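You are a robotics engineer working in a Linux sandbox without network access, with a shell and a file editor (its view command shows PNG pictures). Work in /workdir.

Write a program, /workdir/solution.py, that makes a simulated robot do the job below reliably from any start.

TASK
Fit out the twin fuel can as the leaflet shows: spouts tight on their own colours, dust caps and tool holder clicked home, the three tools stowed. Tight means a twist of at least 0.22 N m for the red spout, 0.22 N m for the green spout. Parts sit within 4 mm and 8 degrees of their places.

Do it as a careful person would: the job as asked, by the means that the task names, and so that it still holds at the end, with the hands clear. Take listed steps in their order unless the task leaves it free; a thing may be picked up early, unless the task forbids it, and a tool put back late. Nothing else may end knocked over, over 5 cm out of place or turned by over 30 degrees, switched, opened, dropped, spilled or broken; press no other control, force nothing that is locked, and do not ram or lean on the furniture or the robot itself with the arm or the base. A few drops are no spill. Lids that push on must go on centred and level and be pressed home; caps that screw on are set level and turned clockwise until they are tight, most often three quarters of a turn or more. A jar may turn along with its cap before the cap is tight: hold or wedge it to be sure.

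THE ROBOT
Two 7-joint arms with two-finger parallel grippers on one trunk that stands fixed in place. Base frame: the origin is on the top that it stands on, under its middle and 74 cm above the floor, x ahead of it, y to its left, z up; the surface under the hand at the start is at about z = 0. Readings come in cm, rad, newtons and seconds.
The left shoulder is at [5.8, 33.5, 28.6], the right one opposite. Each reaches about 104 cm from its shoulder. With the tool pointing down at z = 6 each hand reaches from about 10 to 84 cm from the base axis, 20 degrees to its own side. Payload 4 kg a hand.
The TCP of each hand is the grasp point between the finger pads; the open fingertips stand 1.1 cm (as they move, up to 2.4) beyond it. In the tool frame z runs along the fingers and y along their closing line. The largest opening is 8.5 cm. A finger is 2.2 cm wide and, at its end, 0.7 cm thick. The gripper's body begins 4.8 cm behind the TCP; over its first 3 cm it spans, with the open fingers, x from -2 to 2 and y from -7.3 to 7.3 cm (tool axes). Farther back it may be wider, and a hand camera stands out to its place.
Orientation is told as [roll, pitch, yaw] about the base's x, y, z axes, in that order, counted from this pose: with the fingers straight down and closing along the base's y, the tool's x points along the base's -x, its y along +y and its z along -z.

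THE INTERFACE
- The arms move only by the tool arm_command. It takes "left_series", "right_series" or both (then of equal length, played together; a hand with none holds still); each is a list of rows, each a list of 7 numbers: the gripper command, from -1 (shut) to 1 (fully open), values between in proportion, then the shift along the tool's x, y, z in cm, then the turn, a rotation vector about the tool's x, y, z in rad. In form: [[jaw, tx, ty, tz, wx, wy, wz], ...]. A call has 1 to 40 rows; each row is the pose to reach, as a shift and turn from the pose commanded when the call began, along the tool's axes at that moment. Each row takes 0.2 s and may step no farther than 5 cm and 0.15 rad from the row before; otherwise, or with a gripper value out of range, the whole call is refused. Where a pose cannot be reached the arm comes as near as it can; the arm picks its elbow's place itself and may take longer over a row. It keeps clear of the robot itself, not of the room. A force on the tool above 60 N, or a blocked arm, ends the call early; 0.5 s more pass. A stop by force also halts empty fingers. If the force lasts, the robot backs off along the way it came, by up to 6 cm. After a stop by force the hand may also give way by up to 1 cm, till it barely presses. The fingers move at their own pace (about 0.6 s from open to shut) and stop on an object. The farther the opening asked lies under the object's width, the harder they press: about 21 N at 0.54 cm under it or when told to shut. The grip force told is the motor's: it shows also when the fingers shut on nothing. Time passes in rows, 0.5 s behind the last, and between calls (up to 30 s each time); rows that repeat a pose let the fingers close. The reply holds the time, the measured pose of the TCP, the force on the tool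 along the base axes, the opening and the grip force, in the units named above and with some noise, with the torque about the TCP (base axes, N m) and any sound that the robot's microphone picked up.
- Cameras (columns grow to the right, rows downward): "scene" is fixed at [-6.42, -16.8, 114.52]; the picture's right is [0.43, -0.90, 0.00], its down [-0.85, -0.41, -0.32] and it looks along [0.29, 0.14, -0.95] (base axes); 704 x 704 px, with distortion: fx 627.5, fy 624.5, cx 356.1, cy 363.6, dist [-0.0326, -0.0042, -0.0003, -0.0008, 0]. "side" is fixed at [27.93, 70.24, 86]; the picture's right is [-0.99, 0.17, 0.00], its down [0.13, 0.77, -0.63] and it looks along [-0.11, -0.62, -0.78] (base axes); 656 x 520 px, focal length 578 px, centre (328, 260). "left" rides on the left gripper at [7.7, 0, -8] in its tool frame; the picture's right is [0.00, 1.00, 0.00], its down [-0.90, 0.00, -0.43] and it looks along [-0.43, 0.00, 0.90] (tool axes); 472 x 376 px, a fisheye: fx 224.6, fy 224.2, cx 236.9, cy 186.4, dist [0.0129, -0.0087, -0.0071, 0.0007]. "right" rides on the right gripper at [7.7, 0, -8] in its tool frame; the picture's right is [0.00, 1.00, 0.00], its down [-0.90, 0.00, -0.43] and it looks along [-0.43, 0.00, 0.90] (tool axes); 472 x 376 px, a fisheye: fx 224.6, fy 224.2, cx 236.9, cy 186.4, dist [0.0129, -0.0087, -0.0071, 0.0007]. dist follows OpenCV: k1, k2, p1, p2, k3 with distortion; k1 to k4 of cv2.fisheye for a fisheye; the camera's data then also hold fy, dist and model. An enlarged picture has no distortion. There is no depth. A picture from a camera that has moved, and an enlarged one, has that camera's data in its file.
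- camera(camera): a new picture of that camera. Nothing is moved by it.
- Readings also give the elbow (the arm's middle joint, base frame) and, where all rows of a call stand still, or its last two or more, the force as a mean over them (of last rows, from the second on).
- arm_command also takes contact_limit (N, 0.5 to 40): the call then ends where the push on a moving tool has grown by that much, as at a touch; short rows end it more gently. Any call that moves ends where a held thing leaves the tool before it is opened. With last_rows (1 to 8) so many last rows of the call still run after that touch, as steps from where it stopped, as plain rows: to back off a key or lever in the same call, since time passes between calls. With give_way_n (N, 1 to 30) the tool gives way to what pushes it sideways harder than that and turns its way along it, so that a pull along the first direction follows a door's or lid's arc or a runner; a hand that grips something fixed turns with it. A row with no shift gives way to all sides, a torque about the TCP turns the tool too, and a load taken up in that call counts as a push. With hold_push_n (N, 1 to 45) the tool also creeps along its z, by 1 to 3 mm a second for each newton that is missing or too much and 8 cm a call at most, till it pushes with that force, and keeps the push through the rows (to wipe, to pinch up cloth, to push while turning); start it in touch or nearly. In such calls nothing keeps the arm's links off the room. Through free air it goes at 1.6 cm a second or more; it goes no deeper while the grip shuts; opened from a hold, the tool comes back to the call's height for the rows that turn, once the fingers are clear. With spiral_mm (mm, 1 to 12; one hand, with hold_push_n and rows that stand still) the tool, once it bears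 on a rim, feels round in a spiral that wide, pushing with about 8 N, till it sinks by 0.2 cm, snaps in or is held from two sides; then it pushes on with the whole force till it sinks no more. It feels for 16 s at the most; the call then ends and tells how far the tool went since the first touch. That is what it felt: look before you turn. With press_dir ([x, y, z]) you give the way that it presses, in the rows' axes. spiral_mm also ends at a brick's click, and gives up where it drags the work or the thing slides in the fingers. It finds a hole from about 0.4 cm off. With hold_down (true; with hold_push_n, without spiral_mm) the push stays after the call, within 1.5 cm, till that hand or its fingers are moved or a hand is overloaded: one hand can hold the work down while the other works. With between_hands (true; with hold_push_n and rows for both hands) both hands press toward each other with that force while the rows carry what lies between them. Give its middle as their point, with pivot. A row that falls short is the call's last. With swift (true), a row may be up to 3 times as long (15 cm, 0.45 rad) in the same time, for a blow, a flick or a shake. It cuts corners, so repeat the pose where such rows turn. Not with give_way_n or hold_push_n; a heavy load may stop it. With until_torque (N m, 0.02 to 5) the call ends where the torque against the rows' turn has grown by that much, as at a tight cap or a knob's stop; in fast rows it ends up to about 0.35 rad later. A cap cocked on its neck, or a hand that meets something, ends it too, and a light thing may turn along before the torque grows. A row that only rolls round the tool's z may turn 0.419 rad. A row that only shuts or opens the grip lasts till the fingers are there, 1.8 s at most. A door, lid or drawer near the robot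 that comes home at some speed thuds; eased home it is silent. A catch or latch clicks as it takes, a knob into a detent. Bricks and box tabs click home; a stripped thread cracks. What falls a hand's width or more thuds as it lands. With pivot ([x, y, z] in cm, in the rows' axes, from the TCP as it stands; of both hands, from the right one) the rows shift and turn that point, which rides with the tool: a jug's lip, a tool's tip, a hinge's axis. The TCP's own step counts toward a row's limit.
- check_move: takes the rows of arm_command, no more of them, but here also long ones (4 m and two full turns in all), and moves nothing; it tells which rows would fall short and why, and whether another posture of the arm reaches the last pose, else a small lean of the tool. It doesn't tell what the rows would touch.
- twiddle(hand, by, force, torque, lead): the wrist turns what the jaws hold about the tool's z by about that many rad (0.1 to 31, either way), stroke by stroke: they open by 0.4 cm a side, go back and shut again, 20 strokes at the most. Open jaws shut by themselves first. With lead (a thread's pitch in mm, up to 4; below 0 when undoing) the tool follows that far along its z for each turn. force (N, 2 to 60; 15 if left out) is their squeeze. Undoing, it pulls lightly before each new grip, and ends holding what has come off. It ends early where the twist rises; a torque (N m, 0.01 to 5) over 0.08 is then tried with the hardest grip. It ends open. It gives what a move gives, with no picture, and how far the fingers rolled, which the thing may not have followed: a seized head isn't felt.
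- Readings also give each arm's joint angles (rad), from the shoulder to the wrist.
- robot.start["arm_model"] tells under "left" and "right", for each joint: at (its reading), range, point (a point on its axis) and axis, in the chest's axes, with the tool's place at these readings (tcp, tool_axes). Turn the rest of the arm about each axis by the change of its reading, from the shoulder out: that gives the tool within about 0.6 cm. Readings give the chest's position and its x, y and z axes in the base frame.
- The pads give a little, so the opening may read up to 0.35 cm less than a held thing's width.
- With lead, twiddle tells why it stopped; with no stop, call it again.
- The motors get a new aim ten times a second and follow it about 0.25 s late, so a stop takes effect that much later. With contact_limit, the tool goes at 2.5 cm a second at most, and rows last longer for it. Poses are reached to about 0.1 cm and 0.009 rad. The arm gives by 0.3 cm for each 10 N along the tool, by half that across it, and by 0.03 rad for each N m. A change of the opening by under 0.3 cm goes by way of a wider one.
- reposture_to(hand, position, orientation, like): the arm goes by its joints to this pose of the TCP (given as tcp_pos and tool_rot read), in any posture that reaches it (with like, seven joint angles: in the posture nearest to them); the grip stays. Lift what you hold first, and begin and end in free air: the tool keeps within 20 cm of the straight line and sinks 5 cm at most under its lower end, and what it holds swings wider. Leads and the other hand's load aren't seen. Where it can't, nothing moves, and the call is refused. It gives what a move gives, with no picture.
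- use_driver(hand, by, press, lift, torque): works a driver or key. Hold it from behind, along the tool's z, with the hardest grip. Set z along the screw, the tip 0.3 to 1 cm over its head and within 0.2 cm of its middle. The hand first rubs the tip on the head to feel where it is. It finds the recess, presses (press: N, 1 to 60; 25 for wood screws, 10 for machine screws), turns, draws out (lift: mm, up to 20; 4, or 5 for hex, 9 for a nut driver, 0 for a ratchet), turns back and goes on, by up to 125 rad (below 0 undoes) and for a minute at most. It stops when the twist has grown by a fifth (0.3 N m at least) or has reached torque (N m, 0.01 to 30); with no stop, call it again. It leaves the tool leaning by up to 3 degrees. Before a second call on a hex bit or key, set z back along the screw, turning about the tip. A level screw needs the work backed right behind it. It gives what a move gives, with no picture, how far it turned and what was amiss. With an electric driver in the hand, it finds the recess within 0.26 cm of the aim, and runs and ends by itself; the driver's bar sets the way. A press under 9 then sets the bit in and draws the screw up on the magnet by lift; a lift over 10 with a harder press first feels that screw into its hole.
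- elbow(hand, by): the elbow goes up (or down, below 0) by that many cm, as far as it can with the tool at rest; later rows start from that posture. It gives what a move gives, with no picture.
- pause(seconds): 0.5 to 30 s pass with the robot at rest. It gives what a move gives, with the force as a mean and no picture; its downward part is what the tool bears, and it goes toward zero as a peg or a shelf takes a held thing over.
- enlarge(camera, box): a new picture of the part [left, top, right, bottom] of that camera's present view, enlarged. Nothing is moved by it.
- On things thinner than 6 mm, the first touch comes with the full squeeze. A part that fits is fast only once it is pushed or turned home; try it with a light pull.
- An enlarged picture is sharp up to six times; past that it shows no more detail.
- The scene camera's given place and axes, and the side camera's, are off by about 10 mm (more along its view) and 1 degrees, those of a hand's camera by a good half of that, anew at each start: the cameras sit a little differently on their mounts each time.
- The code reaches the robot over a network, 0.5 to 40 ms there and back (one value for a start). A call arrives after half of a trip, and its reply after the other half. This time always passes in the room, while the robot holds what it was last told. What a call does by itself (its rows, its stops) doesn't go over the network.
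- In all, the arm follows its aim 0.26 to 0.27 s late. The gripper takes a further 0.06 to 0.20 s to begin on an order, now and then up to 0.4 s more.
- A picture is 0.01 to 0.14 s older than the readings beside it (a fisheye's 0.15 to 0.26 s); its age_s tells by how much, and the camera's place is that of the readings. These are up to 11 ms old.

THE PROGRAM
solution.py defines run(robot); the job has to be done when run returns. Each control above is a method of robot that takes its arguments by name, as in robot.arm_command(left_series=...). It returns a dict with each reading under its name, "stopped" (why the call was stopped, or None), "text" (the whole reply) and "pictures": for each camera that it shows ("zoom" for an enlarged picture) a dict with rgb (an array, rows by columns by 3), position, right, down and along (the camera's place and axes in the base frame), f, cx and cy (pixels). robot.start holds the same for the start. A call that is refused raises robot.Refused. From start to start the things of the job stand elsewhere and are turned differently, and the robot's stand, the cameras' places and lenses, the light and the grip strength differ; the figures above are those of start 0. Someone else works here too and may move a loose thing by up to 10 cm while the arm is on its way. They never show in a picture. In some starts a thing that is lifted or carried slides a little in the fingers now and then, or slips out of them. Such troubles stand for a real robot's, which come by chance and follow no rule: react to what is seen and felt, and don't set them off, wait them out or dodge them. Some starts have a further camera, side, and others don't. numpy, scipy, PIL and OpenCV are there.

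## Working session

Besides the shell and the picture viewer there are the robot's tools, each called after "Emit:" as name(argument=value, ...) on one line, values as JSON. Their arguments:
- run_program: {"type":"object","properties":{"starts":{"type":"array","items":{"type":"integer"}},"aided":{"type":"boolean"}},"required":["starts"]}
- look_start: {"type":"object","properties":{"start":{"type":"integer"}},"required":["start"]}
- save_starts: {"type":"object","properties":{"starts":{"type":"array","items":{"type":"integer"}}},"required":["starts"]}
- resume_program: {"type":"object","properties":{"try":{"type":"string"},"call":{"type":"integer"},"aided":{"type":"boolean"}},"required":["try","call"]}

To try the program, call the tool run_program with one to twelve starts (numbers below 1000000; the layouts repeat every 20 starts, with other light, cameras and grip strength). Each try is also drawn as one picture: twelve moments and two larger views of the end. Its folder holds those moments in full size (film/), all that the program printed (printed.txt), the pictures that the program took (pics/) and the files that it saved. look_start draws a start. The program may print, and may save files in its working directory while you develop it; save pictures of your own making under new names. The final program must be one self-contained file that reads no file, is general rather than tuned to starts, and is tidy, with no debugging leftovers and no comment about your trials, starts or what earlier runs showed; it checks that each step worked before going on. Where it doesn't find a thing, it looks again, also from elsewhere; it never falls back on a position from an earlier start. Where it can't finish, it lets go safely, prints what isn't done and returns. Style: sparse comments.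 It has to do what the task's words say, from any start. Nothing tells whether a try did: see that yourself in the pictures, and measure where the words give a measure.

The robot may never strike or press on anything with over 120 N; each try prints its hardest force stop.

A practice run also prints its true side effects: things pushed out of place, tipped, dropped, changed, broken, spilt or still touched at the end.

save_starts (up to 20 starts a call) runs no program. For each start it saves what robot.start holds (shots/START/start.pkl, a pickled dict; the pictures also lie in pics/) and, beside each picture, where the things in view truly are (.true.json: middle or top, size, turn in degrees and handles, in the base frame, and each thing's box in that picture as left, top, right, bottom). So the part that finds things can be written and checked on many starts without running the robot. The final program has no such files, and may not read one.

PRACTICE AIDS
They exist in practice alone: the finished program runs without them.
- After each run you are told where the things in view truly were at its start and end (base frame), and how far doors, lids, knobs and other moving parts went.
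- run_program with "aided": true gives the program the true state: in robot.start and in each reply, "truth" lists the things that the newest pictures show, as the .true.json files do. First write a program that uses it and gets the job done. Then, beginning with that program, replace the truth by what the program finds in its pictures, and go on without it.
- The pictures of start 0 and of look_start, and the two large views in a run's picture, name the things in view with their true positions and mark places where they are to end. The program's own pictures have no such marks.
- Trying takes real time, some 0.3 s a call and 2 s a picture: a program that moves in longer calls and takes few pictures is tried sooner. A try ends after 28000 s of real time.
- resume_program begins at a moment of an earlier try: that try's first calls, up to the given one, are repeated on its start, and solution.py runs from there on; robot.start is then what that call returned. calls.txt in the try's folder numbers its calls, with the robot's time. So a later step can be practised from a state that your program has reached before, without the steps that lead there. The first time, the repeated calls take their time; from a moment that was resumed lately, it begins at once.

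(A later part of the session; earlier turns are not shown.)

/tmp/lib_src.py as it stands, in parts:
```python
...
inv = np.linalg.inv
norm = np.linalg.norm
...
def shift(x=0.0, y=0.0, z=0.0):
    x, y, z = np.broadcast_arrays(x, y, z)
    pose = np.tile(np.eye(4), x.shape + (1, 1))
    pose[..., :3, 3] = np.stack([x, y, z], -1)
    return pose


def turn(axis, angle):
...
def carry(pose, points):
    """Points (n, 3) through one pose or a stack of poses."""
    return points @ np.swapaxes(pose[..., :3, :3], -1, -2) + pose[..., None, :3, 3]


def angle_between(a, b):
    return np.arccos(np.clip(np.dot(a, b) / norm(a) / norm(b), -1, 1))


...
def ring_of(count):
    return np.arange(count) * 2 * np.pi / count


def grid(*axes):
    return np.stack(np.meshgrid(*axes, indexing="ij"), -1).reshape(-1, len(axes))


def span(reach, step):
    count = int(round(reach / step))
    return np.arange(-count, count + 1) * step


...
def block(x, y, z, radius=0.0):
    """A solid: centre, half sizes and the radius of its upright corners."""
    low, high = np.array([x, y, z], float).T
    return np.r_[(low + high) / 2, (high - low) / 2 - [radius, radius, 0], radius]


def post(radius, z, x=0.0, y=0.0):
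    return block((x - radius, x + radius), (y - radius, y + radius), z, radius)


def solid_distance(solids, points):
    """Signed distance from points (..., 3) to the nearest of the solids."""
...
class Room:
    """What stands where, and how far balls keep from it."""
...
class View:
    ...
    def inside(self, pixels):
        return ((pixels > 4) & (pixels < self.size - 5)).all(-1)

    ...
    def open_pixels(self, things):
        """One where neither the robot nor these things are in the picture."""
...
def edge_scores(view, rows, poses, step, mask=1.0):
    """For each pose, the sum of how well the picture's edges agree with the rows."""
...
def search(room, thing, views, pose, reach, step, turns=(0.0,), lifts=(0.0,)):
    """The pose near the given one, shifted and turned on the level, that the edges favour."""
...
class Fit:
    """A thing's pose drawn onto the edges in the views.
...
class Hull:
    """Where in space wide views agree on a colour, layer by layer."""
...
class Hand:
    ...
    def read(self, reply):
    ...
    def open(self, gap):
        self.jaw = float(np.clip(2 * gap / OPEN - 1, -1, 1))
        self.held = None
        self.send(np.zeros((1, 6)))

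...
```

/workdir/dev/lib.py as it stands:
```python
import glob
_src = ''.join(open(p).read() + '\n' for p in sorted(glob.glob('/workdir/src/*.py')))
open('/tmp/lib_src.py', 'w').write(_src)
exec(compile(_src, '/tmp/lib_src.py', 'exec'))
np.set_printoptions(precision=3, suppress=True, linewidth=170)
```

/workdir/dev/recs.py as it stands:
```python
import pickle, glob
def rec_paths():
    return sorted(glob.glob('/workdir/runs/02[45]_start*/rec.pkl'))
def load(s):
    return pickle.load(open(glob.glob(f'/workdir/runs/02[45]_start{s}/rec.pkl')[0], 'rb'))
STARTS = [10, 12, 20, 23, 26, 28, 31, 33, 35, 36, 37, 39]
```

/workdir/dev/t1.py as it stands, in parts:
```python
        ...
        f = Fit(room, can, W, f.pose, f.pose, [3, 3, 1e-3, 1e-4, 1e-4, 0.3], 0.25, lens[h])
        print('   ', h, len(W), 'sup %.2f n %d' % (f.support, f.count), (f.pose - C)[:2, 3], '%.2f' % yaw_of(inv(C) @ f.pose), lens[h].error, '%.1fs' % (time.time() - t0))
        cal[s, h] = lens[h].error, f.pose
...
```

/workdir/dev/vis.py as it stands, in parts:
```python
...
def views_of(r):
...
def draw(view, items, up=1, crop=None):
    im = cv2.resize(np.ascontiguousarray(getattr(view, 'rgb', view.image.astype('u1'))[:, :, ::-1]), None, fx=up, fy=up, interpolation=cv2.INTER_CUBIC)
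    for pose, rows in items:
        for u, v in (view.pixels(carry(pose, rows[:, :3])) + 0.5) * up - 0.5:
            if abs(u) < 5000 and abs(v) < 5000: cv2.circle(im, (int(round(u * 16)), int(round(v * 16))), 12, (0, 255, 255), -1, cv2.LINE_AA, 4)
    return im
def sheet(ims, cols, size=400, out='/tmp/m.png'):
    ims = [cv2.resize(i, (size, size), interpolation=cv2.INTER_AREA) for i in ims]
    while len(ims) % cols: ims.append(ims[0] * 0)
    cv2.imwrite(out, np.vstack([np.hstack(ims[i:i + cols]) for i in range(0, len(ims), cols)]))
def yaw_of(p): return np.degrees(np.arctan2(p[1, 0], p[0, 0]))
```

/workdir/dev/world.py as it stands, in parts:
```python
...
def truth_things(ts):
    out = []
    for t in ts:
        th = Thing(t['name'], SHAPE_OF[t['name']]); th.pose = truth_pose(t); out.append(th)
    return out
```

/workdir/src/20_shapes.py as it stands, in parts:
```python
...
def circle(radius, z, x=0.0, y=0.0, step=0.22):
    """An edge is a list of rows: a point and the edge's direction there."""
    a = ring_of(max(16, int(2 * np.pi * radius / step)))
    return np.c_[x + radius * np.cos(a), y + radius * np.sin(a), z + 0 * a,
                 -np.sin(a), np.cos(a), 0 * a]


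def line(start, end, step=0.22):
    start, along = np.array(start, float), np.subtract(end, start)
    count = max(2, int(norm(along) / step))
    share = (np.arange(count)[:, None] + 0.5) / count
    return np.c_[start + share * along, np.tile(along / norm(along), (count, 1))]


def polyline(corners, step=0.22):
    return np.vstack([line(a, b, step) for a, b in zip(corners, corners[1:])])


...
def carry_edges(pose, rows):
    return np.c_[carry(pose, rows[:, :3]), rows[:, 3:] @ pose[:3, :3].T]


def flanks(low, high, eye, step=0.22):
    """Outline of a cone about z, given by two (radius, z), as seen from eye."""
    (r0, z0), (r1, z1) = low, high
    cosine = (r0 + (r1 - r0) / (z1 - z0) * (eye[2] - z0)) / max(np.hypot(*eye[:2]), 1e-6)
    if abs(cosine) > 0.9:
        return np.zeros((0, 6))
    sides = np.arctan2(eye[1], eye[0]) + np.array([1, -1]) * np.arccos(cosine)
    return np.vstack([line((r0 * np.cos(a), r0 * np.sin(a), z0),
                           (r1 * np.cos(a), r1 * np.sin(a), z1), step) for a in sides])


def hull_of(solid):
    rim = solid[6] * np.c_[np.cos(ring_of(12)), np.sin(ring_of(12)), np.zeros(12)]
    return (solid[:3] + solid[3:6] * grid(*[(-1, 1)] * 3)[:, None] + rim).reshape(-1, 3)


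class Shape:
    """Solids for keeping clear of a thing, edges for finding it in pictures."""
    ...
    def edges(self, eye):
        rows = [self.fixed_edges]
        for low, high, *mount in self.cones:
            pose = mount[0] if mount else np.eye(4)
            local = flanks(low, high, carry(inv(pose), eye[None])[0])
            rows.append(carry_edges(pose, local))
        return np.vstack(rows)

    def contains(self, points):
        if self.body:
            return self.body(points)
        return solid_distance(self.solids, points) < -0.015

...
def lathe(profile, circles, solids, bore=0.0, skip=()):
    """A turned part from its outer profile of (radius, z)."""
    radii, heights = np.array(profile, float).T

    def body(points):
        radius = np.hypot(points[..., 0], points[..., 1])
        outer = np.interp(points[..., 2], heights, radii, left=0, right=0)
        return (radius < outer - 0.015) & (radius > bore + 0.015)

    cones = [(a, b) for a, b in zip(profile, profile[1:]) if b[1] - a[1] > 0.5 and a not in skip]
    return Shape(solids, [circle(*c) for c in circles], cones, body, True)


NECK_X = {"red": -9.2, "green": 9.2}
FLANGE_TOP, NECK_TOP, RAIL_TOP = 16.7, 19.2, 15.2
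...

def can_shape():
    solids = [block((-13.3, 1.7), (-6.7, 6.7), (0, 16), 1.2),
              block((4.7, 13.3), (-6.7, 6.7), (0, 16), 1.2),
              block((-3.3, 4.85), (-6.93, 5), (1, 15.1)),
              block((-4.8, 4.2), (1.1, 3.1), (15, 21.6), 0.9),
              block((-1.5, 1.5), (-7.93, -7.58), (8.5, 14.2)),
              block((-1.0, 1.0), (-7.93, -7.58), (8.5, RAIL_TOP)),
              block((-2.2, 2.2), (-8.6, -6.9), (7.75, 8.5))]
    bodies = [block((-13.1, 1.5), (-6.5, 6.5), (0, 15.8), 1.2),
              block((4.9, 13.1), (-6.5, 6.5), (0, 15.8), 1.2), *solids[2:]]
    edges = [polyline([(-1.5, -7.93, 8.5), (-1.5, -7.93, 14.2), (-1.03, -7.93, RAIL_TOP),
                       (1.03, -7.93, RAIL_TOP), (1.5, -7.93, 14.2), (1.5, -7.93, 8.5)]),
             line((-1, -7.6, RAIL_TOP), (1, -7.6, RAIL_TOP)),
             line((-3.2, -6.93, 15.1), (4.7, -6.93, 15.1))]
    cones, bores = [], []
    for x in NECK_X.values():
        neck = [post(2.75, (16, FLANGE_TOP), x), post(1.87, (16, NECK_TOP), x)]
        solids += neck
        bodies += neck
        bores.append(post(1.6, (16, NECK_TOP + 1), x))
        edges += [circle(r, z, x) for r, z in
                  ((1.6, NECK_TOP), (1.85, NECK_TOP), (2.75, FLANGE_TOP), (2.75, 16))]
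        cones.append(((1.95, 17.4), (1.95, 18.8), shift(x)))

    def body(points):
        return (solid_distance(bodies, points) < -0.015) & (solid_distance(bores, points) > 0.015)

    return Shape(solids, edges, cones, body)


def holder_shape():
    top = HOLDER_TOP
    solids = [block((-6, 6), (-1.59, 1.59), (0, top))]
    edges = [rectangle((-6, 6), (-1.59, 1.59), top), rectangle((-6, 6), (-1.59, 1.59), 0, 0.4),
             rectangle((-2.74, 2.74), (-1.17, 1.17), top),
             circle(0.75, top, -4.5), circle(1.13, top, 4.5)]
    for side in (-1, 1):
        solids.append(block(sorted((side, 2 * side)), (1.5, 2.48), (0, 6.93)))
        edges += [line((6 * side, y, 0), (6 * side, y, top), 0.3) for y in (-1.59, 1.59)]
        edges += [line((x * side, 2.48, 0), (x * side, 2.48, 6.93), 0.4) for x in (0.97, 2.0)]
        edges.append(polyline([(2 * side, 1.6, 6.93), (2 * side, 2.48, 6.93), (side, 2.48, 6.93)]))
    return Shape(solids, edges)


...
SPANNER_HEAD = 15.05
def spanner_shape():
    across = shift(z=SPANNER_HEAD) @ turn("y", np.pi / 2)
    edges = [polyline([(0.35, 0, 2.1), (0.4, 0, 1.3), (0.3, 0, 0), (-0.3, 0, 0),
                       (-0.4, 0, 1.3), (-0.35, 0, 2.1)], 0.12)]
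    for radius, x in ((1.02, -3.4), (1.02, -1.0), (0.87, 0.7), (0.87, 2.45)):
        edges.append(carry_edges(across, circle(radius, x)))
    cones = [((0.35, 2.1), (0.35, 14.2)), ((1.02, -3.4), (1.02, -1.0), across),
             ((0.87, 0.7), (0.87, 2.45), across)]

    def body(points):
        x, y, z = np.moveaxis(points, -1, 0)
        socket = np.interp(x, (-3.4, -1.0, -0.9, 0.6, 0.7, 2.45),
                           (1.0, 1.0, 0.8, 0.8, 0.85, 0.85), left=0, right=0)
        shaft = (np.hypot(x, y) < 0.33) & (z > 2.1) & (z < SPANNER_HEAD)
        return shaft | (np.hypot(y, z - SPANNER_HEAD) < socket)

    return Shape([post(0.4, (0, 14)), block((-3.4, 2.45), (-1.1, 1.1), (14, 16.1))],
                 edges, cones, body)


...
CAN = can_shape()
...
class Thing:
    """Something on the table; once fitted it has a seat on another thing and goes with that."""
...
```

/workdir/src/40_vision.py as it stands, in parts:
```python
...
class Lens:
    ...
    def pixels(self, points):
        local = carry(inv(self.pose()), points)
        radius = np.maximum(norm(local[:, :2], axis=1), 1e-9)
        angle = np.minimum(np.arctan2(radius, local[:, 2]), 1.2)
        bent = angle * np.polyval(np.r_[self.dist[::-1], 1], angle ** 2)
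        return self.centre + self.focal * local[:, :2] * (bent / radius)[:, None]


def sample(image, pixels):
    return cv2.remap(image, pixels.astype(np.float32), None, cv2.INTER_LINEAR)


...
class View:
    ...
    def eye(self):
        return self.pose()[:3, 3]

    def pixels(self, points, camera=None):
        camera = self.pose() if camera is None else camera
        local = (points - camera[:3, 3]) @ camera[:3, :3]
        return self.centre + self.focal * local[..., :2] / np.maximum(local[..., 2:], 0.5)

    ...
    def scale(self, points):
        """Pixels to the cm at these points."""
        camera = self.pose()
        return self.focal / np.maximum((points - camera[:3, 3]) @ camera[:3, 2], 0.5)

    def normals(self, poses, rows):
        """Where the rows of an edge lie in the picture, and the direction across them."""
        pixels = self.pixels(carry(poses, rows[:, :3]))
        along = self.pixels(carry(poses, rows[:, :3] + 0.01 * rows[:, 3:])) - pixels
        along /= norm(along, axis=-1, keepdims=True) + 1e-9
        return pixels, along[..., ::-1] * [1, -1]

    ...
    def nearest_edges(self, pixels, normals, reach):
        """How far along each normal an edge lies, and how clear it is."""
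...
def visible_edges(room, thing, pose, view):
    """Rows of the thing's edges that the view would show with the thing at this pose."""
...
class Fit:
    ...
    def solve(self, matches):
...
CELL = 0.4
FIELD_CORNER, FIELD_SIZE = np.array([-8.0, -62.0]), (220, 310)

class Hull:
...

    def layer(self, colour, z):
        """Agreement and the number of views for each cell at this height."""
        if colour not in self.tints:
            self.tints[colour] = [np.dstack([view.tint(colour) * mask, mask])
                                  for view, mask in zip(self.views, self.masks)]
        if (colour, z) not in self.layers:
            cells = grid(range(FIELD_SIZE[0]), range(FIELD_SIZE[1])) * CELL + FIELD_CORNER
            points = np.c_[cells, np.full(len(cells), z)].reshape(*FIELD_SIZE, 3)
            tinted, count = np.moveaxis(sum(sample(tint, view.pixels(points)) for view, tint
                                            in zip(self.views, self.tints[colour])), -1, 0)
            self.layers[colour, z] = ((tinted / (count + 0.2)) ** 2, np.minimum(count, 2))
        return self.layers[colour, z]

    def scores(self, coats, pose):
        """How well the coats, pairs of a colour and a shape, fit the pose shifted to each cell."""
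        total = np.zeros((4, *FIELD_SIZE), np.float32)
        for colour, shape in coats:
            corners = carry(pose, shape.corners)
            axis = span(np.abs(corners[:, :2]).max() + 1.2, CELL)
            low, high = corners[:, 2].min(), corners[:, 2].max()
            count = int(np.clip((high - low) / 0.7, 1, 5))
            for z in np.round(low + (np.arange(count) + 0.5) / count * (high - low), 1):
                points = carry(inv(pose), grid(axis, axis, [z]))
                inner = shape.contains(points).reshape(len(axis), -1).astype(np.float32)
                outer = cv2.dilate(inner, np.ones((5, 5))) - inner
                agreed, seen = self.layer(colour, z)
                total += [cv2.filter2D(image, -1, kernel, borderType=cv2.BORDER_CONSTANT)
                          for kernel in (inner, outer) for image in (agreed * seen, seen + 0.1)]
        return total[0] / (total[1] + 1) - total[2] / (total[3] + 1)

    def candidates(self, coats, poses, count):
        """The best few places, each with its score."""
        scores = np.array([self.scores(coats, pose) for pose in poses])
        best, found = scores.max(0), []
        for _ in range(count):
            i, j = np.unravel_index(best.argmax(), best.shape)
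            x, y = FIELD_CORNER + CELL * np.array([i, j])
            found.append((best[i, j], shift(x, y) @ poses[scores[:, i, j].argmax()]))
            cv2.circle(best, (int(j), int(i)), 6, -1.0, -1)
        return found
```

View /tmp/m.png

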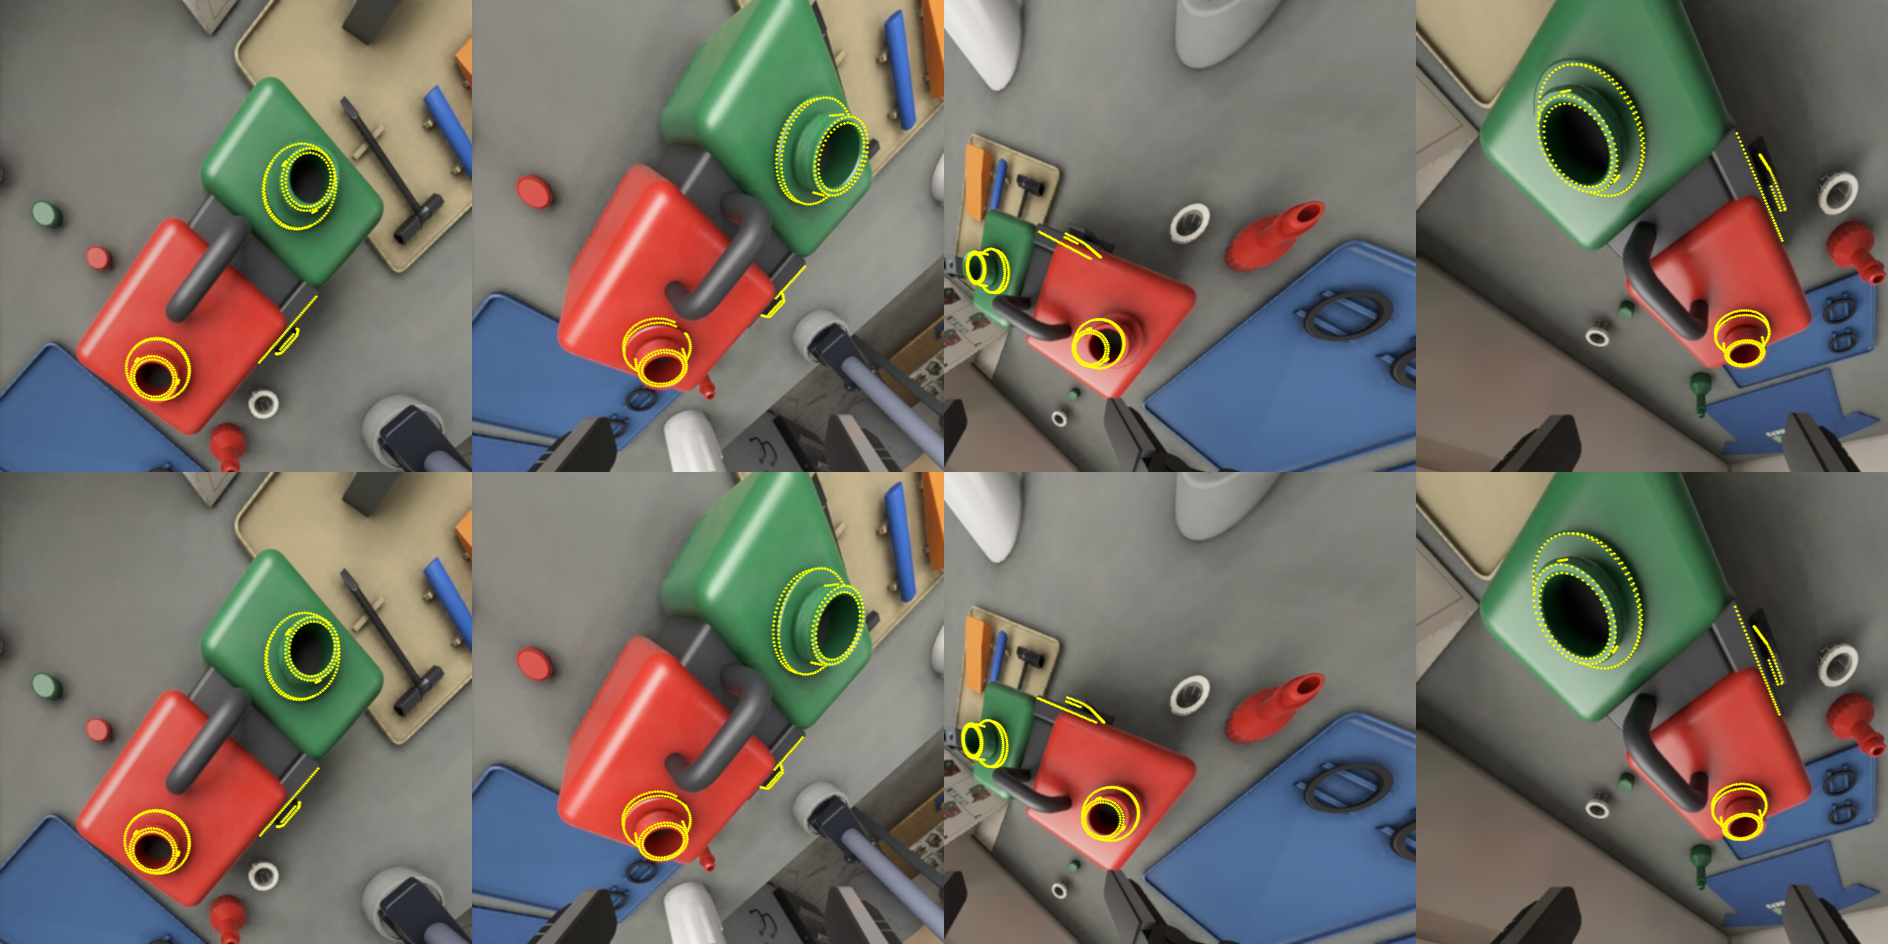

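```bash
cd /workdir && python - <<'EOF'
s = open('src/20_shapes.py').read()
a, b = s.index('def can_shape():'), s.index('def holder_shape():')
s = s[:a] + '''def can_shape(halves=((-13.3, 1.7), (4.7, 13.3)), side=6.7, top=16.0, round_=1.2):
    solids = [block(x, (-side, side), (0, top), round_) for x in halves]
    solids += [block((-3.3, 4.85), (-6.93, 5), (1, 15.1)),
               block((-4.8, 4.2), (1.1, 3.1), (15, 21.6), 0.9),
               block((-1.5, 1.5), (-7.93, -7.58), (8.5, 14.2)),
               block((-1.0, 1.0), (-7.93, -7.58), (8.5, RAIL_TOP)),
               block((-2.2, 2.2), (-8.6, -6.9), (7.75, 8.5))]
    edges = [polyline([(-1.5, -7.93, 8.5), (-1.5, -7.93, 14.2), (-1.03, -7.93, RAIL_TOP),
                       (1.03, -7.93, RAIL_TOP), (1.5, -7.93, 14.2), (1.5, -7.93, 8.5)]),
             line((-1, -7.6, RAIL_TOP), (1, -7.6, RAIL_TOP)),
             line((-3.2, -6.93, 15.1), (4.7, -6.93, 15.1))]
    cones, cores, bores = [], [], []
    y, z = side - round_, top - round_
    for low, high in np.add(halves, (round_, -round_)):
        cores.append(block((low, high), (-y, y), (0, z)))
        rim = [(low, -y, z), (high, -y, z), (high, y, z), (low, y, z)]
        for corner, following in zip(rim, rim[1:] + rim):
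            cones += [rod(corner, following, round_), rod(corner, (*corner[:2], 4), round_)]
    for x in NECK_X.values():
        solids += [post(2.75, (16, FLANGE_TOP), x), post(1.87, (16, NECK_TOP), x)]
        bores.append(post(1.6, (16, NECK_TOP + 1), x))
        edges += [circle(r, z, x) for r, z in
                  ((1.6, NECK_TOP), (1.85, NECK_TOP), (2.75, FLANGE_TOP), (2.75, 16))]
        cones.append(((1.95, 17.4), (1.95, 18.8), shift(x)))

    def body(points):
        inner = np.minimum(solid_distance(cores, points) - round_, solid_distance(solids[2:], points))
        return (inner < -0.015) & (solid_distance(bores, points) > 0.015)

    return Shape(solids, edges, cones, body)


''' + s[b:]
s = s.replace('''def hull_of(solid):''','''def rod(start, end, radius):
    """A cylinder as a cone with its own frame."""
    along = np.subtract(end, start)
    mount = shift(*start) @ turn("z", np.arctan2(along[1], along[0]))
    return (radius, 0), (radius, norm(along)), mount @ turn("y", angle_between(along, (0, 0, 1))), 0.6


def hull_of(solid):''')
s = s.replace('''        for low, high, *mount in self.cones:
            pose = mount[0] if mount else np.eye(4)
            local = flanks(low, high, carry(inv(pose), eye[None])[0])
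            rows.append(carry_edges(pose, local))
''','''        for low, high, mount, step in self.cones:
            rows.append(carry_edges(mount, flanks(low, high, carry(inv(mount), eye[None])[0], step)))
''')
s = s.replace("def flanks(low, high, eye, step=0.22):","def flanks(low, high, eye, step):")
s = s.replace('''    cones = [(a, b) for a, b in zip(profile, profile[1:]) if b[1] - a[1] > 0.5 and a not in skip]''','''    cones = [(a, b, np.eye(4), 0.22) for a, b in zip(profile, profile[1:])
             if b[1] - a[1] > 0.5 and a not in skip]''')
s = s.replace('''cones.append(((1.95, 17.4), (1.95, 18.8), shift(x)))''','''cones.append(rod((x, 0, 17.4), (x, 0, 18.8), 1.95))''')
s = s.replace('''    cones = [((0.35, 2.1), (0.35, 14.2)), ((1.02, -3.4), (1.02, -1.0), across),
             ((0.87, 0.7), (0.87, 2.45), across)]''','''    cones = [rod((0, 0, 2.1), (0, 0, 14.2), 0.35),
             rod((-3.4, 0, SPANNER_HEAD), (-1.0, 0, SPANNER_HEAD), 1.02),
             rod((0.7, 0, SPANNER_HEAD), (2.45, 0, SPANNER_HEAD), 0.87)]''')
s = s.replace('''    return (radius, 0), (radius, norm(along)), mount @ turn("y", angle_between(along, (0, 0, 1))), 0.6''','''    mount = mount @ turn("y", angle_between(along, (0, 0, 1)))
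    return (radius, 0), (radius, norm(along)), mount, 0.4 if norm(along) > 3 else 0.2''')
open('src/20_shapes.py','w').write(s)
s = open('src/40_vision.py').read()
a, b = s.index('    def layer(self, colour, z):'), s.index('    def candidates(')
s = s[:a] + '''    def layer(self, colour, z):
        """Agreement times weight, and that weight, for each cell at this height."""
        if colour not in self.tints:
            self.tints[colour] = [np.dstack([view.tint(colour) * mask, mask])
                                  for view, mask in zip(self.views, self.masks)]
        if (colour, z) not in self.layers:
            points = np.dstack([CELLS, np.full(CELLS.shape[:2], z)])
            total = sum(sample(tint, view.pixels(points))
                        for view, tint in zip(self.views, self.tints[colour]))
            weight = np.minimum(total[..., 1], 2)
            self.layers[colour, z] = np.dstack([
                weight * (total[..., 0] / (total[..., 1] + 0.2)) ** 2, weight + 0.1])
        return self.layers[colour, z]

    def scores(self, colour, shape, pose):
        """Agreement within the shape less that round it, with the pose shifted to each cell."""
        corners = carry(pose, shape.corners)
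        axis = span(np.abs(corners[:, :2]).max() + 1.2, CELL)
        low, high = corners[:, 2].min(), corners[:, 2].max()
        count = int(np.clip((high - low) / 0.7, 1, 5))
        sums = 0
        for z in np.round(low + (np.arange(count) + 0.5) / count * (high - low), 1):
            points = carry(inv(pose), grid(axis, axis, [z]))
            inner = shape.contains(points).reshape(len(axis), -1).astype(np.float32)
            outer = cv2.dilate(inner, np.ones((5, 5))) - inner
            sums += np.array([cv2.filter2D(self.layer(colour, z), -1, kernel,
                                           borderType=cv2.BORDER_CONSTANT) for kernel in (inner, outer)])
        within, around = sums[..., 0] / (sums[..., 1] + 1)
        return within - around

''' + s[b:]
s = s.replace('''        """The best few places, each with its score."""
        scores = np.array([self.scores(coats, pose) for pose in poses])''','''        """The best few places for the coats, pairs of a colour and a shape, with their scores."""
        scores = np.array([np.prod([np.maximum(self.scores(*coat, pose), 0) for coat in coats], 0)
                           for pose in poses]) ** (1 / len(coats))''')
s = s.replace('''            x, y = FIELD_CORNER + CELL * np.array([i, j])
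            found.append((best[i, j], shift(x, y) @ poses[scores[:, i, j].argmax()]))''','''            found.append((best[i, j], shift(*CELLS[i, j]) @ poses[scores[:, i, j].argmax()]))''')
s = s.replace('''FIELD_CORNER, FIELD_SIZE = np.array([-8.0, -62.0]), (220, 310)''','''CELLS = np.dstack(np.meshgrid(36 + span(44, CELL), span(62, CELL), indexing="ij"))''')
open('src/40_vision.py','w').write(s)
EOF
cd dev; cat > shapefit.py <<'EOF'
from vis import *
def shape_fit(make, x0, items, reach=(0.4, 0.25, 0.15, 0.1, 0.08), sig=0.5):
    """items: (view, room, thing, pose). Least squares of shape parameters on the edges."""
    x = np.array(x0, float)
    for rc in reach:
        shapes = [make(x)] + [make(x + d) for d in 1e-4 * np.eye(len(x))]; A, B, Wt = [], [], []
        for v, room, th, pose in items:
            th.shape = shapes[0]; eye = carry(inv(pose), v.eye()[None])[0]
            allr = shapes[0].edges(eye); vis = visible_edges(room, th, pose, v)
            if len(vis) < 3: continue
            idx = np.flatnonzero((np.abs(allr[:, None] - vis[None]).max(-1) < 1e-9).any(1))
            E = [s.edges(eye) for s in shapes]
            if any(len(e) != len(allr) for e in E): continue
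            px, n = v.normals(pose, allr[idx]); sc = v.scale(carry(pose, allr[idx, :3]))
            off, clear = v.nearest_edges(px, n, np.clip(rc * np.median(sc), 1.5, 30))
            J = np.array([((v.pixels(carry(pose, e[idx, :3])) - px) * n).sum(1) / 1e-4 for e in E[1:]]).T
            noise = np.hypot(0.5, 0.02 * sc)
            A.append(J / noise[:, None]); B.append(off / noise); Wt.append(clear)
        A, B, Wt = np.vstack(A), np.concatenate(B), np.concatenate(Wt); d = np.zeros(len(x))
        for k in (30, 9, 4, 2):
            w = Wt / (1 + (B - A @ d) ** 2 / k) ** 1.5
            d = np.linalg.solve((A.T * w) @ A + np.eye(len(x)) / sig ** 2, (A.T * w) @ B)
        x = x + d; print(rc, x, 'sup %.2f' % Wt.mean())
    return x
EOF
cat > t3.py <<'EOF'
from shapefit import *
cal = pickle.load(open('/tmp/cal.pkl', 'rb')); items = []
for s, h in ((12, 'left'), (12, 'right'), (20, 'right'), (37, 'left'), (37, 'right'), (23, 'left'), (33, 'right')):
    r = load(s); lens, V = views_of(r); can = Thing('can', CAN); room = Room([can]); lens[h].error, pose = cal[s, h]
    items += [(v, room, can, pose) for v in V if v.tag == 'can' and v.hand == h]
x = shape_fit(lambda x: can_shape(((x[0], x[1]), (x[2], x[3])), x[4], x[5], x[6]), [-13.3, 1.7, 4.7, 13.3, 6.7, 16, 1.2], items)
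sheet([draw(v, [(p, visible_edges(room, th, p, v))]) for v, room, th, p in items[14:20]], 3, 472)
EOF
python t3.py
```

```text
Traceback (most recent call last):
  File "/workdir/dev/t3.py", line 6, in <module>
    x = shape_fit(lambda x: can_shape(((x[0], x[1]), (x[2], x[3])), x[4], x[5], x[6]), [-13.3, 1.7, 4.7, 13.3, 6.7, 16, 1.2], items)
  File "/workdir/dev/shapefit.py", line 19, in shape_fit
    A, B, Wt = np.vstack(A), np.concatenate(B), np.concatenate(Wt); d = np.zeros(len(x))
               ~~~~~~~~~^^^
ValueError: need at least one array to concatenate
```

View /tmp/m.png

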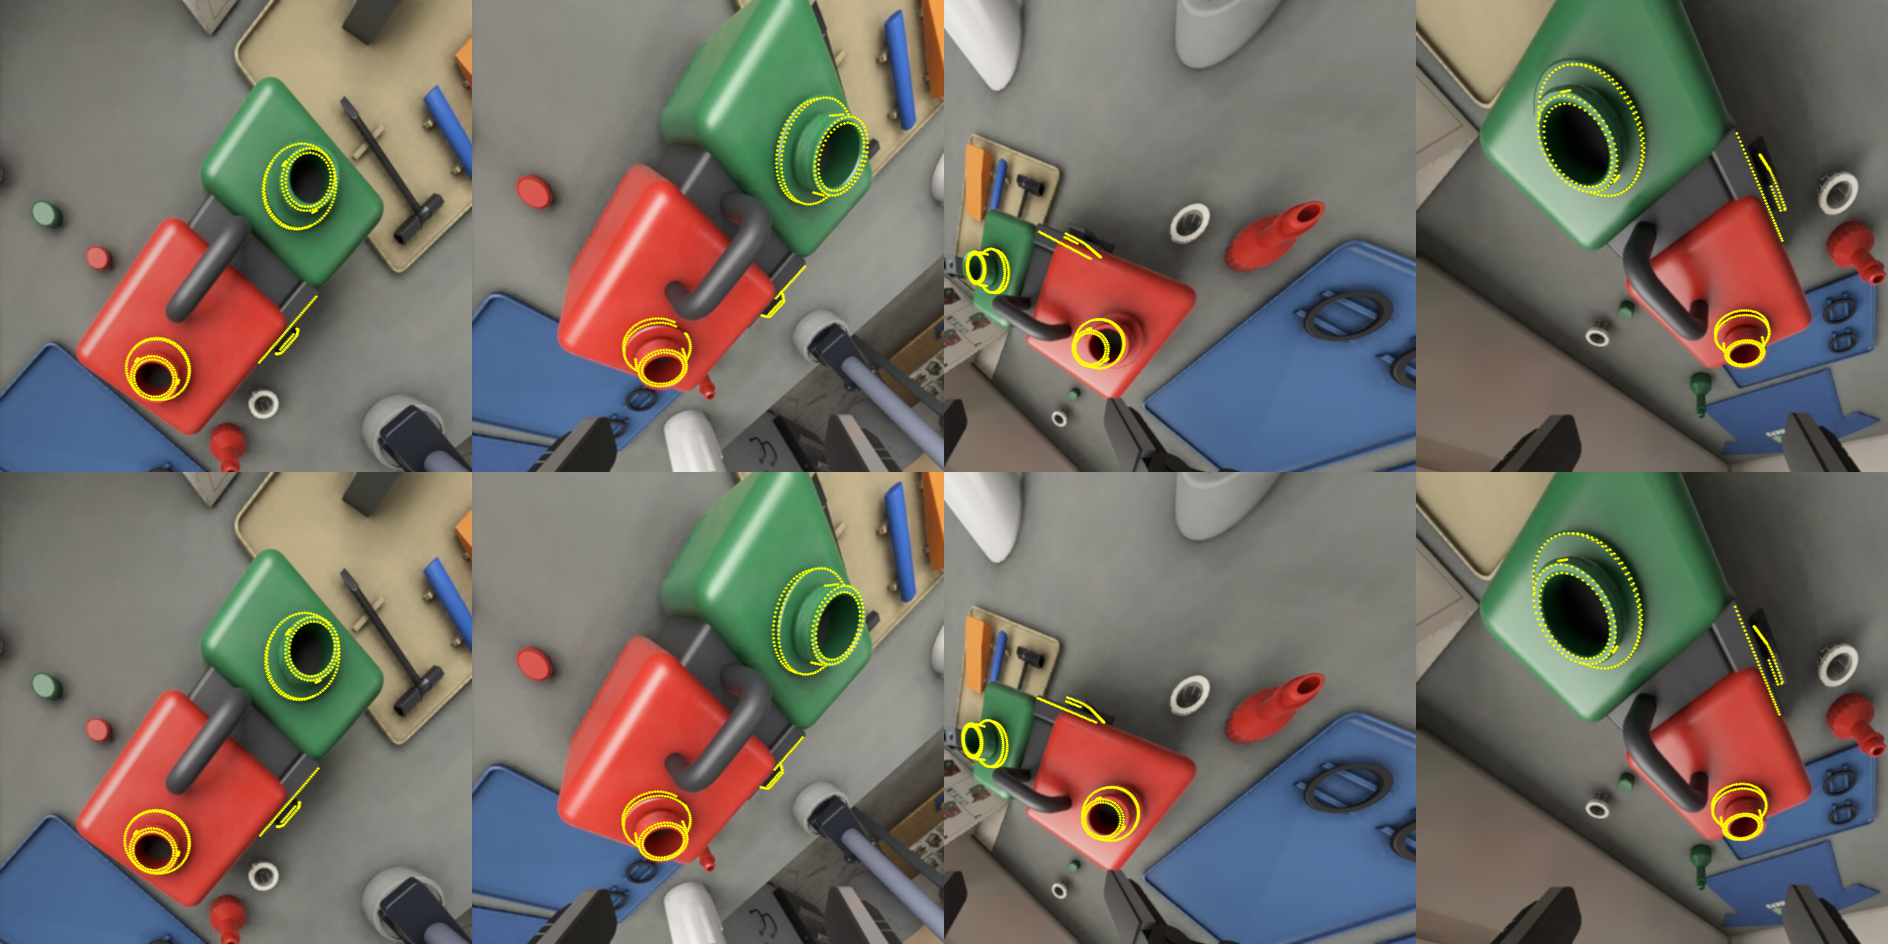

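```bash
cd /workdir/dev && sed -i 's/\[-13.3, 1.7, 4.7, 13.3, 6.7, 16, 1.2\], items/[-13.31, 1.712, 4.693, 13.304, 6.707, 16.013, 1.203], items/' t3.py && rm -f /tmp/m.png && python t3.py
```

```text
0.4 [-13.259   1.66    4.537  13.222   6.742  16.048   1.4  ] sup 0.97
0.25 [-13.247   1.658   4.536  13.218   6.743  16.044   1.386] sup 0.95
0.15 [-13.24    1.656   4.517  13.216   6.741  16.036   1.37 ] sup 0.91
0.1 [-13.239   1.654   4.512  13.215   6.74   16.028   1.356] sup 0.91
0.08 [-13.239   1.654   4.512  13.215   6.74   16.027   1.354] sup 0.91
```

```bash
cd /workdir && sed -i 's/def can_shape(.*/def can_shape(halves=((-13.24, 1.655), (4.51, 13.22)), side=6.74, top=16.01, round_=1.34):/' src/20_shapes.py && cd dev && cat > t1.py <<'EOF'
from vis import *
cv2.setNumThreads(1)
RED, GREEN = Shape([block((-13.2, 1.6), (-6.7, 6.7), (14.8, 15.6), 1.3)]), Shape([block((4.5, 13.2), (-6.7, 6.7), (14.8, 15.6), 1.3)])
cal = {}
for s in STARTS[int(sys.argv[1])::2]:
    r = load(s); lens, V = views_of(r); T = truth_things(r['truth']); C = [t for t in T if t.shape is CAN][0].pose
    can = Thing('can', CAN); room = Room([can]); t0 = time.time()
    S = [v for v in V if v.tag == 'survey']
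    (sc, pose), (sc2, _) = Hull(S, [room.trunk]).candidates([('red', RED), ('green', GREEN)], turn('z', ring_of(48)), 2)
    print(s, 'hull %.2f %.2f' % (sc, sc2), (pose - C)[:2, 3], '%.1f' % (yaw_of(inv(C) @ pose)), '%.1fs' % (time.time() - t0))
    for h in ('left', 'right'):
        W = [v for v in V if v.tag == 'can' and v.hand == h]; t0 = time.time(); p = pose
        for reach, step in ((2.8, 0.4), (0.8, 0.2)):
            hints = [search(room, can, [v], p, reach, step, span(0.3 * step, 0.075 * step), span(3 * step, 1.5 * step)) for v in W]
            f = Fit(room, can, W, p, p, [3, 3, 1e-3, 1e-4, 1e-4, 0.3], 1.5 * step, lens[h], hints); p = f.pose
        f = Fit(room, can, W, f.pose, f.pose, [3, 3, 1e-3, 1e-4, 1e-4, 0.3], 0.2, lens[h])
        print('   ', h, len(W), 'sup %.2f n %d' % (f.support, f.count), (f.pose - C)[:2, 3], '%.2f' % yaw_of(inv(C) @ f.pose), lens[h].error, '%.1fs' % (time.time() - t0))
        cal[s, h] = lens[h].error, f.pose
pickle.dump(cal, open('/tmp/cal%s.pkl' % sys.argv[1], 'wb'))
EOF
export OMP_NUM_THREADS=1 OPENBLAS_NUM_THREADS=1; python t1.py 0 > /tmp/o0 & python t1.py 1 > /tmp/o1; wait; cat /tmp/o0 /tmp/o1
```

```text
10 hull 0.48 0.37 [0.404 0.613] 2.5 3.2s
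    left 5 sup 0.91 n 3196 [-0.175  0.085] 0.50 [ 0.454 -0.132 -0.647  0.011  0.004 -0.012] 10.1s
    right 5 sup 0.90 n 3116 [-0.135  0.003] 0.44 [0.014 0.119 1.113 0.003 0.006 0.002] 9.5s
20 hull 0.47 0.35 [-0.3   -0.317] -1.0 2.2s
    left 4 sup 0.92 n 2535 [-0.168 -0.057] -0.77 [-0.085 -0.162 -1.266 -0.016 -0.002  0.007] 6.9s
    right 4 sup 0.90 n 2533 [-0.09  -0.097] -0.26 [-0.122 -0.083 -0.142 -0.003  0.006  0.001] 7.7s
26 hull 0.34 0.31 [ 0.141 -0.666] -0.0 2.4s
    left 4 sup 0.93 n 2611 [-0.066  0.082] 0.37 [-0.262 -0.352  0.431 -0.004  0.     0.012] 7.7s
    right 4 sup 0.90 n 2553 [-0.093  0.005] 0.57 [ 0.203 -0.611 -0.387 -0.001 -0.012 -0.004] 8.8s
31 hull 0.47 0.33 [-0.599 -0.335] 5.5 3.3s
    left 4 sup 0.90 n 2527 [-0.094  0.097] 0.06 [ 0.127 -0.94  -0.1   -0.009  0.007  0.011] 7.4s
    right 4 sup 0.87 n 2533 [-0.075  0.021] -0.00 [-0.223 -0.321  0.012  0.008 -0.006  0.016] 8.2s
35 hull 0.46 0.35 [-0.3    0.383] -1.0 2.5s
    left 4 sup 0.87 n 2545 [0.075 0.025] -0.49 [ 0.54  -0.109 -0.306  0.007  0.002  0.   ] 8.3s
    right 4 sup 0.92 n 2569 [0.037 0.077] -0.27 [ 0.453  0.567  0.436  0.01   0.006 -0.007] 8.3s
37 hull 0.45 0.34 [-0.999 -0.252] 4.5 3.2s
    left 4 sup 0.90 n 2570 [-0.014 -0.031] -0.29 [-0.246  0.024 -0.126  0.003 -0.002  0.002] 8.8s
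    right 4 sup 0.91 n 2518 [-0.064 -0.046] -0.26 [-0.02  -0.119  0.302  0.015 -0.002  0.007] 7.1s
12 hull 0.29 0.26 [ 0.299 -0.052] 3.0 2.9s
    left 5 sup 0.93 n 3137 [0.038 0.125] 0.16 [ 0.049  0.382 -0.5   -0.003  0.007 -0.003] 10.5s
    right 5 sup 0.89 n 3128 [-0.048  0.059] -0.04 [ 0.173  0.496  0.118  0.005 -0.005 -0.003] 9.7s
23 hull 0.42 0.32 [-0.394 -0.277] -2.5 2.9s
    left 4 sup 0.91 n 2502 [0.089 0.005] 0.05 [-0.718  0.258  0.577 -0.004  0.017 -0.007] 8.1s
    right 4 sup 0.87 n 2591 [ 0.147 -0.014] -0.36 [ 0.063  0.348  0.569 -0.003 -0.007  0.006] 7.8s
28 hull 0.40 0.33 [-0.418 -0.369] -2.0 2.5s
    left 4 sup 0.91 n 2557 [0.093 0.092] -0.75 [-0.726  0.106 -0.367  0.002 -0.003 -0.003] 8.4s
    right 4 sup 0.90 n 2579 [0.086 0.045] -0.75 [-0.004  0.177 -1.    -0.015 -0.012 -0.004] 7.8s
33 hull 0.52 0.37 [0.099 0.665] 2.0 2.1s
    left 4 sup 0.89 n 2516 [0.034 0.044] -0.29 [ 0.208 -0.181 -1.063 -0.    -0.002 -0.002] 6.2s
    right 4 sup 0.92 n 2474 [0.108 0.005] -0.35 [-0.618  0.419  1.041 -0.008 -0.002  0.004] 7.3s
36 hull 0.44 0.34 [-0.196  0.013] 2.5 2.5s
    left 4 sup 0.87 n 2490 [-0.114 -0.004] -0.28 [ 0.824  0.335  1.134 -0.004  0.011  0.005] 7.1s
    right 4 sup 0.90 n 2538 [ 0.036 -0.013] -0.57 [ 0.411  0.61  -0.427 -0.002  0.002 -0.005] 8.2s
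39 hull 0.37 0.31 [-0.782 -0.891] 4.0 2.9s
    left 4 sup 0.90 n 2576 [-0.062  0.057] 0.18 [ 0.682  0.45   1.246 -0.01  -0.01  -0.011] 9.0s
    right 4 sup 0.87 n 2525 [-0.072 -0.011] -0.25 [ 0.286 -0.358 -0.8   -0.004 -0.004  0.005] 8.3s
```

```bash
cd /workdir/dev && cat >> vis.py <<'EOF'
def calibrated(s):
    cal = {**pickle.load(open('/workdir/dev/cal0.pkl', 'rb')), **pickle.load(open('/workdir/dev/cal1.pkl', 'rb'))}
    r = load(s); lens, V = views_of(r)
    for h in lens: lens[h].error = cal[s, h][0]
    return r, V, cal[s, 'left'][1]
cv2.setNumThreads(1)
EOF
cp /tmp/cal0.pkl /tmp/cal1.pkl . && cat > t4.py <<'EOF'
from vis import *
tot = 0; cnt = 0; xs = 11.9 + span(12, 0.1); zs = np.arange(-2, 42, 0.1); per = []
for s in STARTS[2:]:
    r, V, C = calibrated(s); leaf = [t for t in r['truth'] if 'leaflet' in t['name']]
    if not leaf: continue
    lx = leaf[0]['centre'][0]; print(s, leaf[0]['centre'], leaf[0]['size'], leaf[0]['yaw'], [np.round(v.eye()) for v in V if v.tag == 'wall'])
    g = grid(xs + lx, zs); poses = shift(g[:, 0], 0, g[:, 1])
    for v in V:
        if v.tag not in ('wall', 'survey', 'can'): continue
        rows = line((0, -8, 0), (0, 44, 0), 2.0); m = v.open_pixels([])
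        px = v.pixels(carry(poses, rows[:, :3])); n = (v.inside(px) & ((carry(poses, rows[:, :3]) - v.eye()) @ v.pose()[:3, 2] > 3)).sum(1)
        if n.max() < 5: continue
        sc = edge_scores(v, rows, poses, 0.15, m); tot = tot + np.where(n > 3, sc, 0); cnt = cnt + np.where(n > 3, n, 0)
im = (tot / (cnt + 30)).reshape(len(xs), len(zs)).T[::-1]
im = cv2.resize((np.clip(im / im.max(), 0, 1) ** 1.5 * 255).astype('u1'), None, fx=2, fy=2); im = cv2.applyColorMap(im, cv2.COLORMAP_JET)
for x in range(0, 24, 2): cv2.putText(im, str(x), (int((x - xs[0]) * 20), 12), 0, 0.4, (255, 255, 255)); cv2.line(im, (int((x - xs[0]) * 20), 0), (int((x - xs[0]) * 20), 20), (255, 255, 255))
for z in range(0, 42, 2): cv2.putText(im, str(z), (0, int((zs[-1] - z) * 20)), 0, 0.4, (255, 255, 255)); cv2.line(im, (0, int((zs[-1] - z) * 20)), (25, int((zs[-1] - z) * 20)), (255, 255, 255))
cv2.imwrite('/tmp/m.png', im)
EOF
python t4.py
```

```text
20 [58.1, -33.0, 13.3] [42.0, 19.3, 26.5] -90.0 [array([ 36., -22.,  48.]), array([40., 12., 51.]), array([43., 20., 27.])]
23 [53.1, -38.0, 13.3] [42.0, 19.3, 26.5] -90.0 [array([ 37., -22.,  48.]), array([40., 13., 50.]), array([44., 19., 27.])]
26 [58.1, -43.0, 13.3] [42.0, 19.3, 26.5] -90.0 [array([ 36., -21.,  48.]), array([41., 12., 50.]), array([44., 20., 26.])]
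28 [63.1, -28.0, 13.3] [42.0, 19.3, 26.5] -90.0 [array([ 35., -22.,  49.]), array([40., 13., 51.]), array([43., 20., 27.])]
31 [53.1, -43.0, 13.3] [42.0, 19.3, 26.5] -90.0 [array([ 36., -22.,  48.]), array([41., 11., 50.]), array([44., 21., 26.])]
35 [53.0, -33.8, 13.3] [42.0, 19.3, 26.5] -89.0 [array([ 37., -22.,  48.]), array([40., 11., 50.]), array([44., 21., 27.])]
36 [58.1, -33.0, 13.3] [42.0, 19.3, 26.5] -90.0 [array([ 36., -22.,  49.]), array([40., 12., 48.]), array([45., 20., 28.])]
37 [63.1, -28.0, 13.3] [42.0, 19.3, 26.5] -90.0 [array([ 36., -22.,  48.]), array([40., 12., 50.]), array([44., 20., 27.])]
39 [63.1, -43.0, 13.3] [42.0, 19.3, 26.5] -90.0 [array([ 35., -21.,  48.]), array([40., 12., 49.]), array([45., 20., 28.])]
```

View /tmp/m.png

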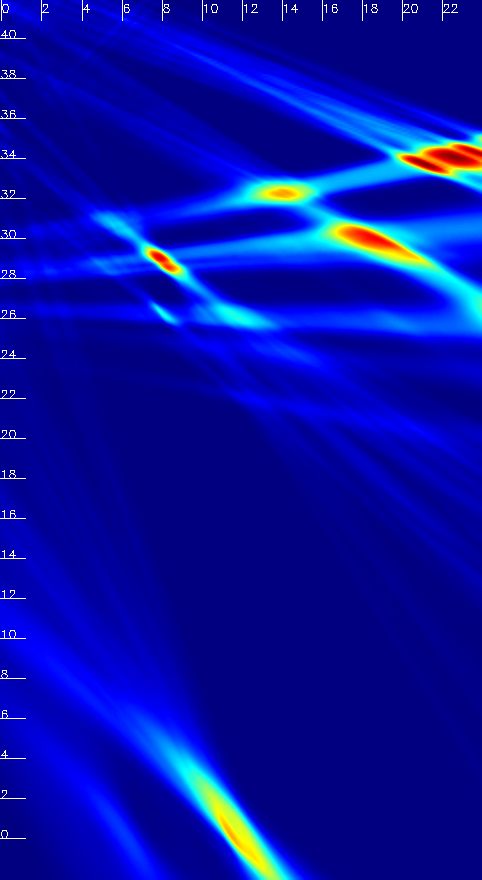

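```bash
cd /workdir/dev && cat > scan.py <<'EOF'
from vis import *
def scan(jobs, xs, zs, k=20, gamma=1.5):
    """jobs: (view, poses(g), rows)"""
    tot = cnt = 0; g = grid(xs, zs)
    for v, pf, rows in jobs:
        poses = pf(g); P = carry(poses, rows[:, :3])
        n = (v.inside(v.pixels(P)) & ((P - v.eye()) @ v.pose()[:3, 2] > 3)).sum(1)
        if n.max() < 4: continue
        sc = edge_scores(v, rows, poses, 0.15, v.open_pixels([])); tot = tot + np.where(n > 3, sc, 0); cnt = cnt + np.where(n > 3, n, 0)
    im = (tot / (cnt + 30)).reshape(len(xs), len(zs)).T[::-1]; u = k * (xs[1] - xs[0])
    im = cv2.resize((np.clip(im / im.max(), 0, 1) ** gamma * 255).astype('u1'), None, fx=u, fy=u); im = cv2.applyColorMap(im, cv2.COLORMAP_JET)
    for x in range(int(xs[0]) + 1, int(xs[-1]) + 1, 2): cv2.putText(im, str(x), (int((x - xs[0]) * k), 12), 0, 0.4, (255, 255, 255)); cv2.line(im, (int((x - xs[0]) * k), 0), (int((x - xs[0]) * k), 20), (255, 255, 255))
    for z in range(int(zs[0]), int(zs[-1]) + 1, 2): cv2.putText(im, str(z), (0, int((zs[-1] - z) * k)), 0, 0.4, (255, 255, 255)); cv2.line(im, (0, int((zs[-1] - z) * k)), (25, int((zs[-1] - z) * k)), (255, 255, 255))
    return im
EOF
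cat > t4.py <<'EOF'
from scan import *
J1, J2, J3 = [], [], []
for s in (20, 23, 28, 36, 37):
    r, V, C = calibrated(s); c = [t for t in r['truth'] if 'leaflet' in t['name']][0]['centre']
    for v in V:
        if v.tag in ('wall', 'survey', 'can'):
            J1.append((v, lambda g, c=c: shift(g[:, 0] + c[0], c[1], g[:, 1]), line((0, -8, 0), (0, 20, 0), 2.0)))
            J2.append((v, lambda g: shift(g[:, 0], 0, g[:, 1]), line((0, -2, 0), (0, 2, 0), 0.4)))
            J3.append((v, lambda g: shift(0, g[:, 0], g[:, 1]), line((-1, 0, 0), (6, 0, 0), 0.7)))
zs = np.arange(-2, 30, 0.1)
cv2.imwrite('/tmp/m.png', np.hstack([scan(J1, span(12, 0.1), zs), scan(J2, span(11, 0.1), zs), scan(J3, span(8, 0.1), zs)]))
r, V, C = calibrated(20)
cv2.imwrite('/tmp/n.png', np.hstack([V[2].rgb[:236, 60:300, ::-1], V[15].rgb[:236, :240, ::-1], V[18].rgb[:236, 200:440, ::-1]]).repeat(2, 0).repeat(2, 1))
EOF
python t4.py
```

```text
(no output)
```

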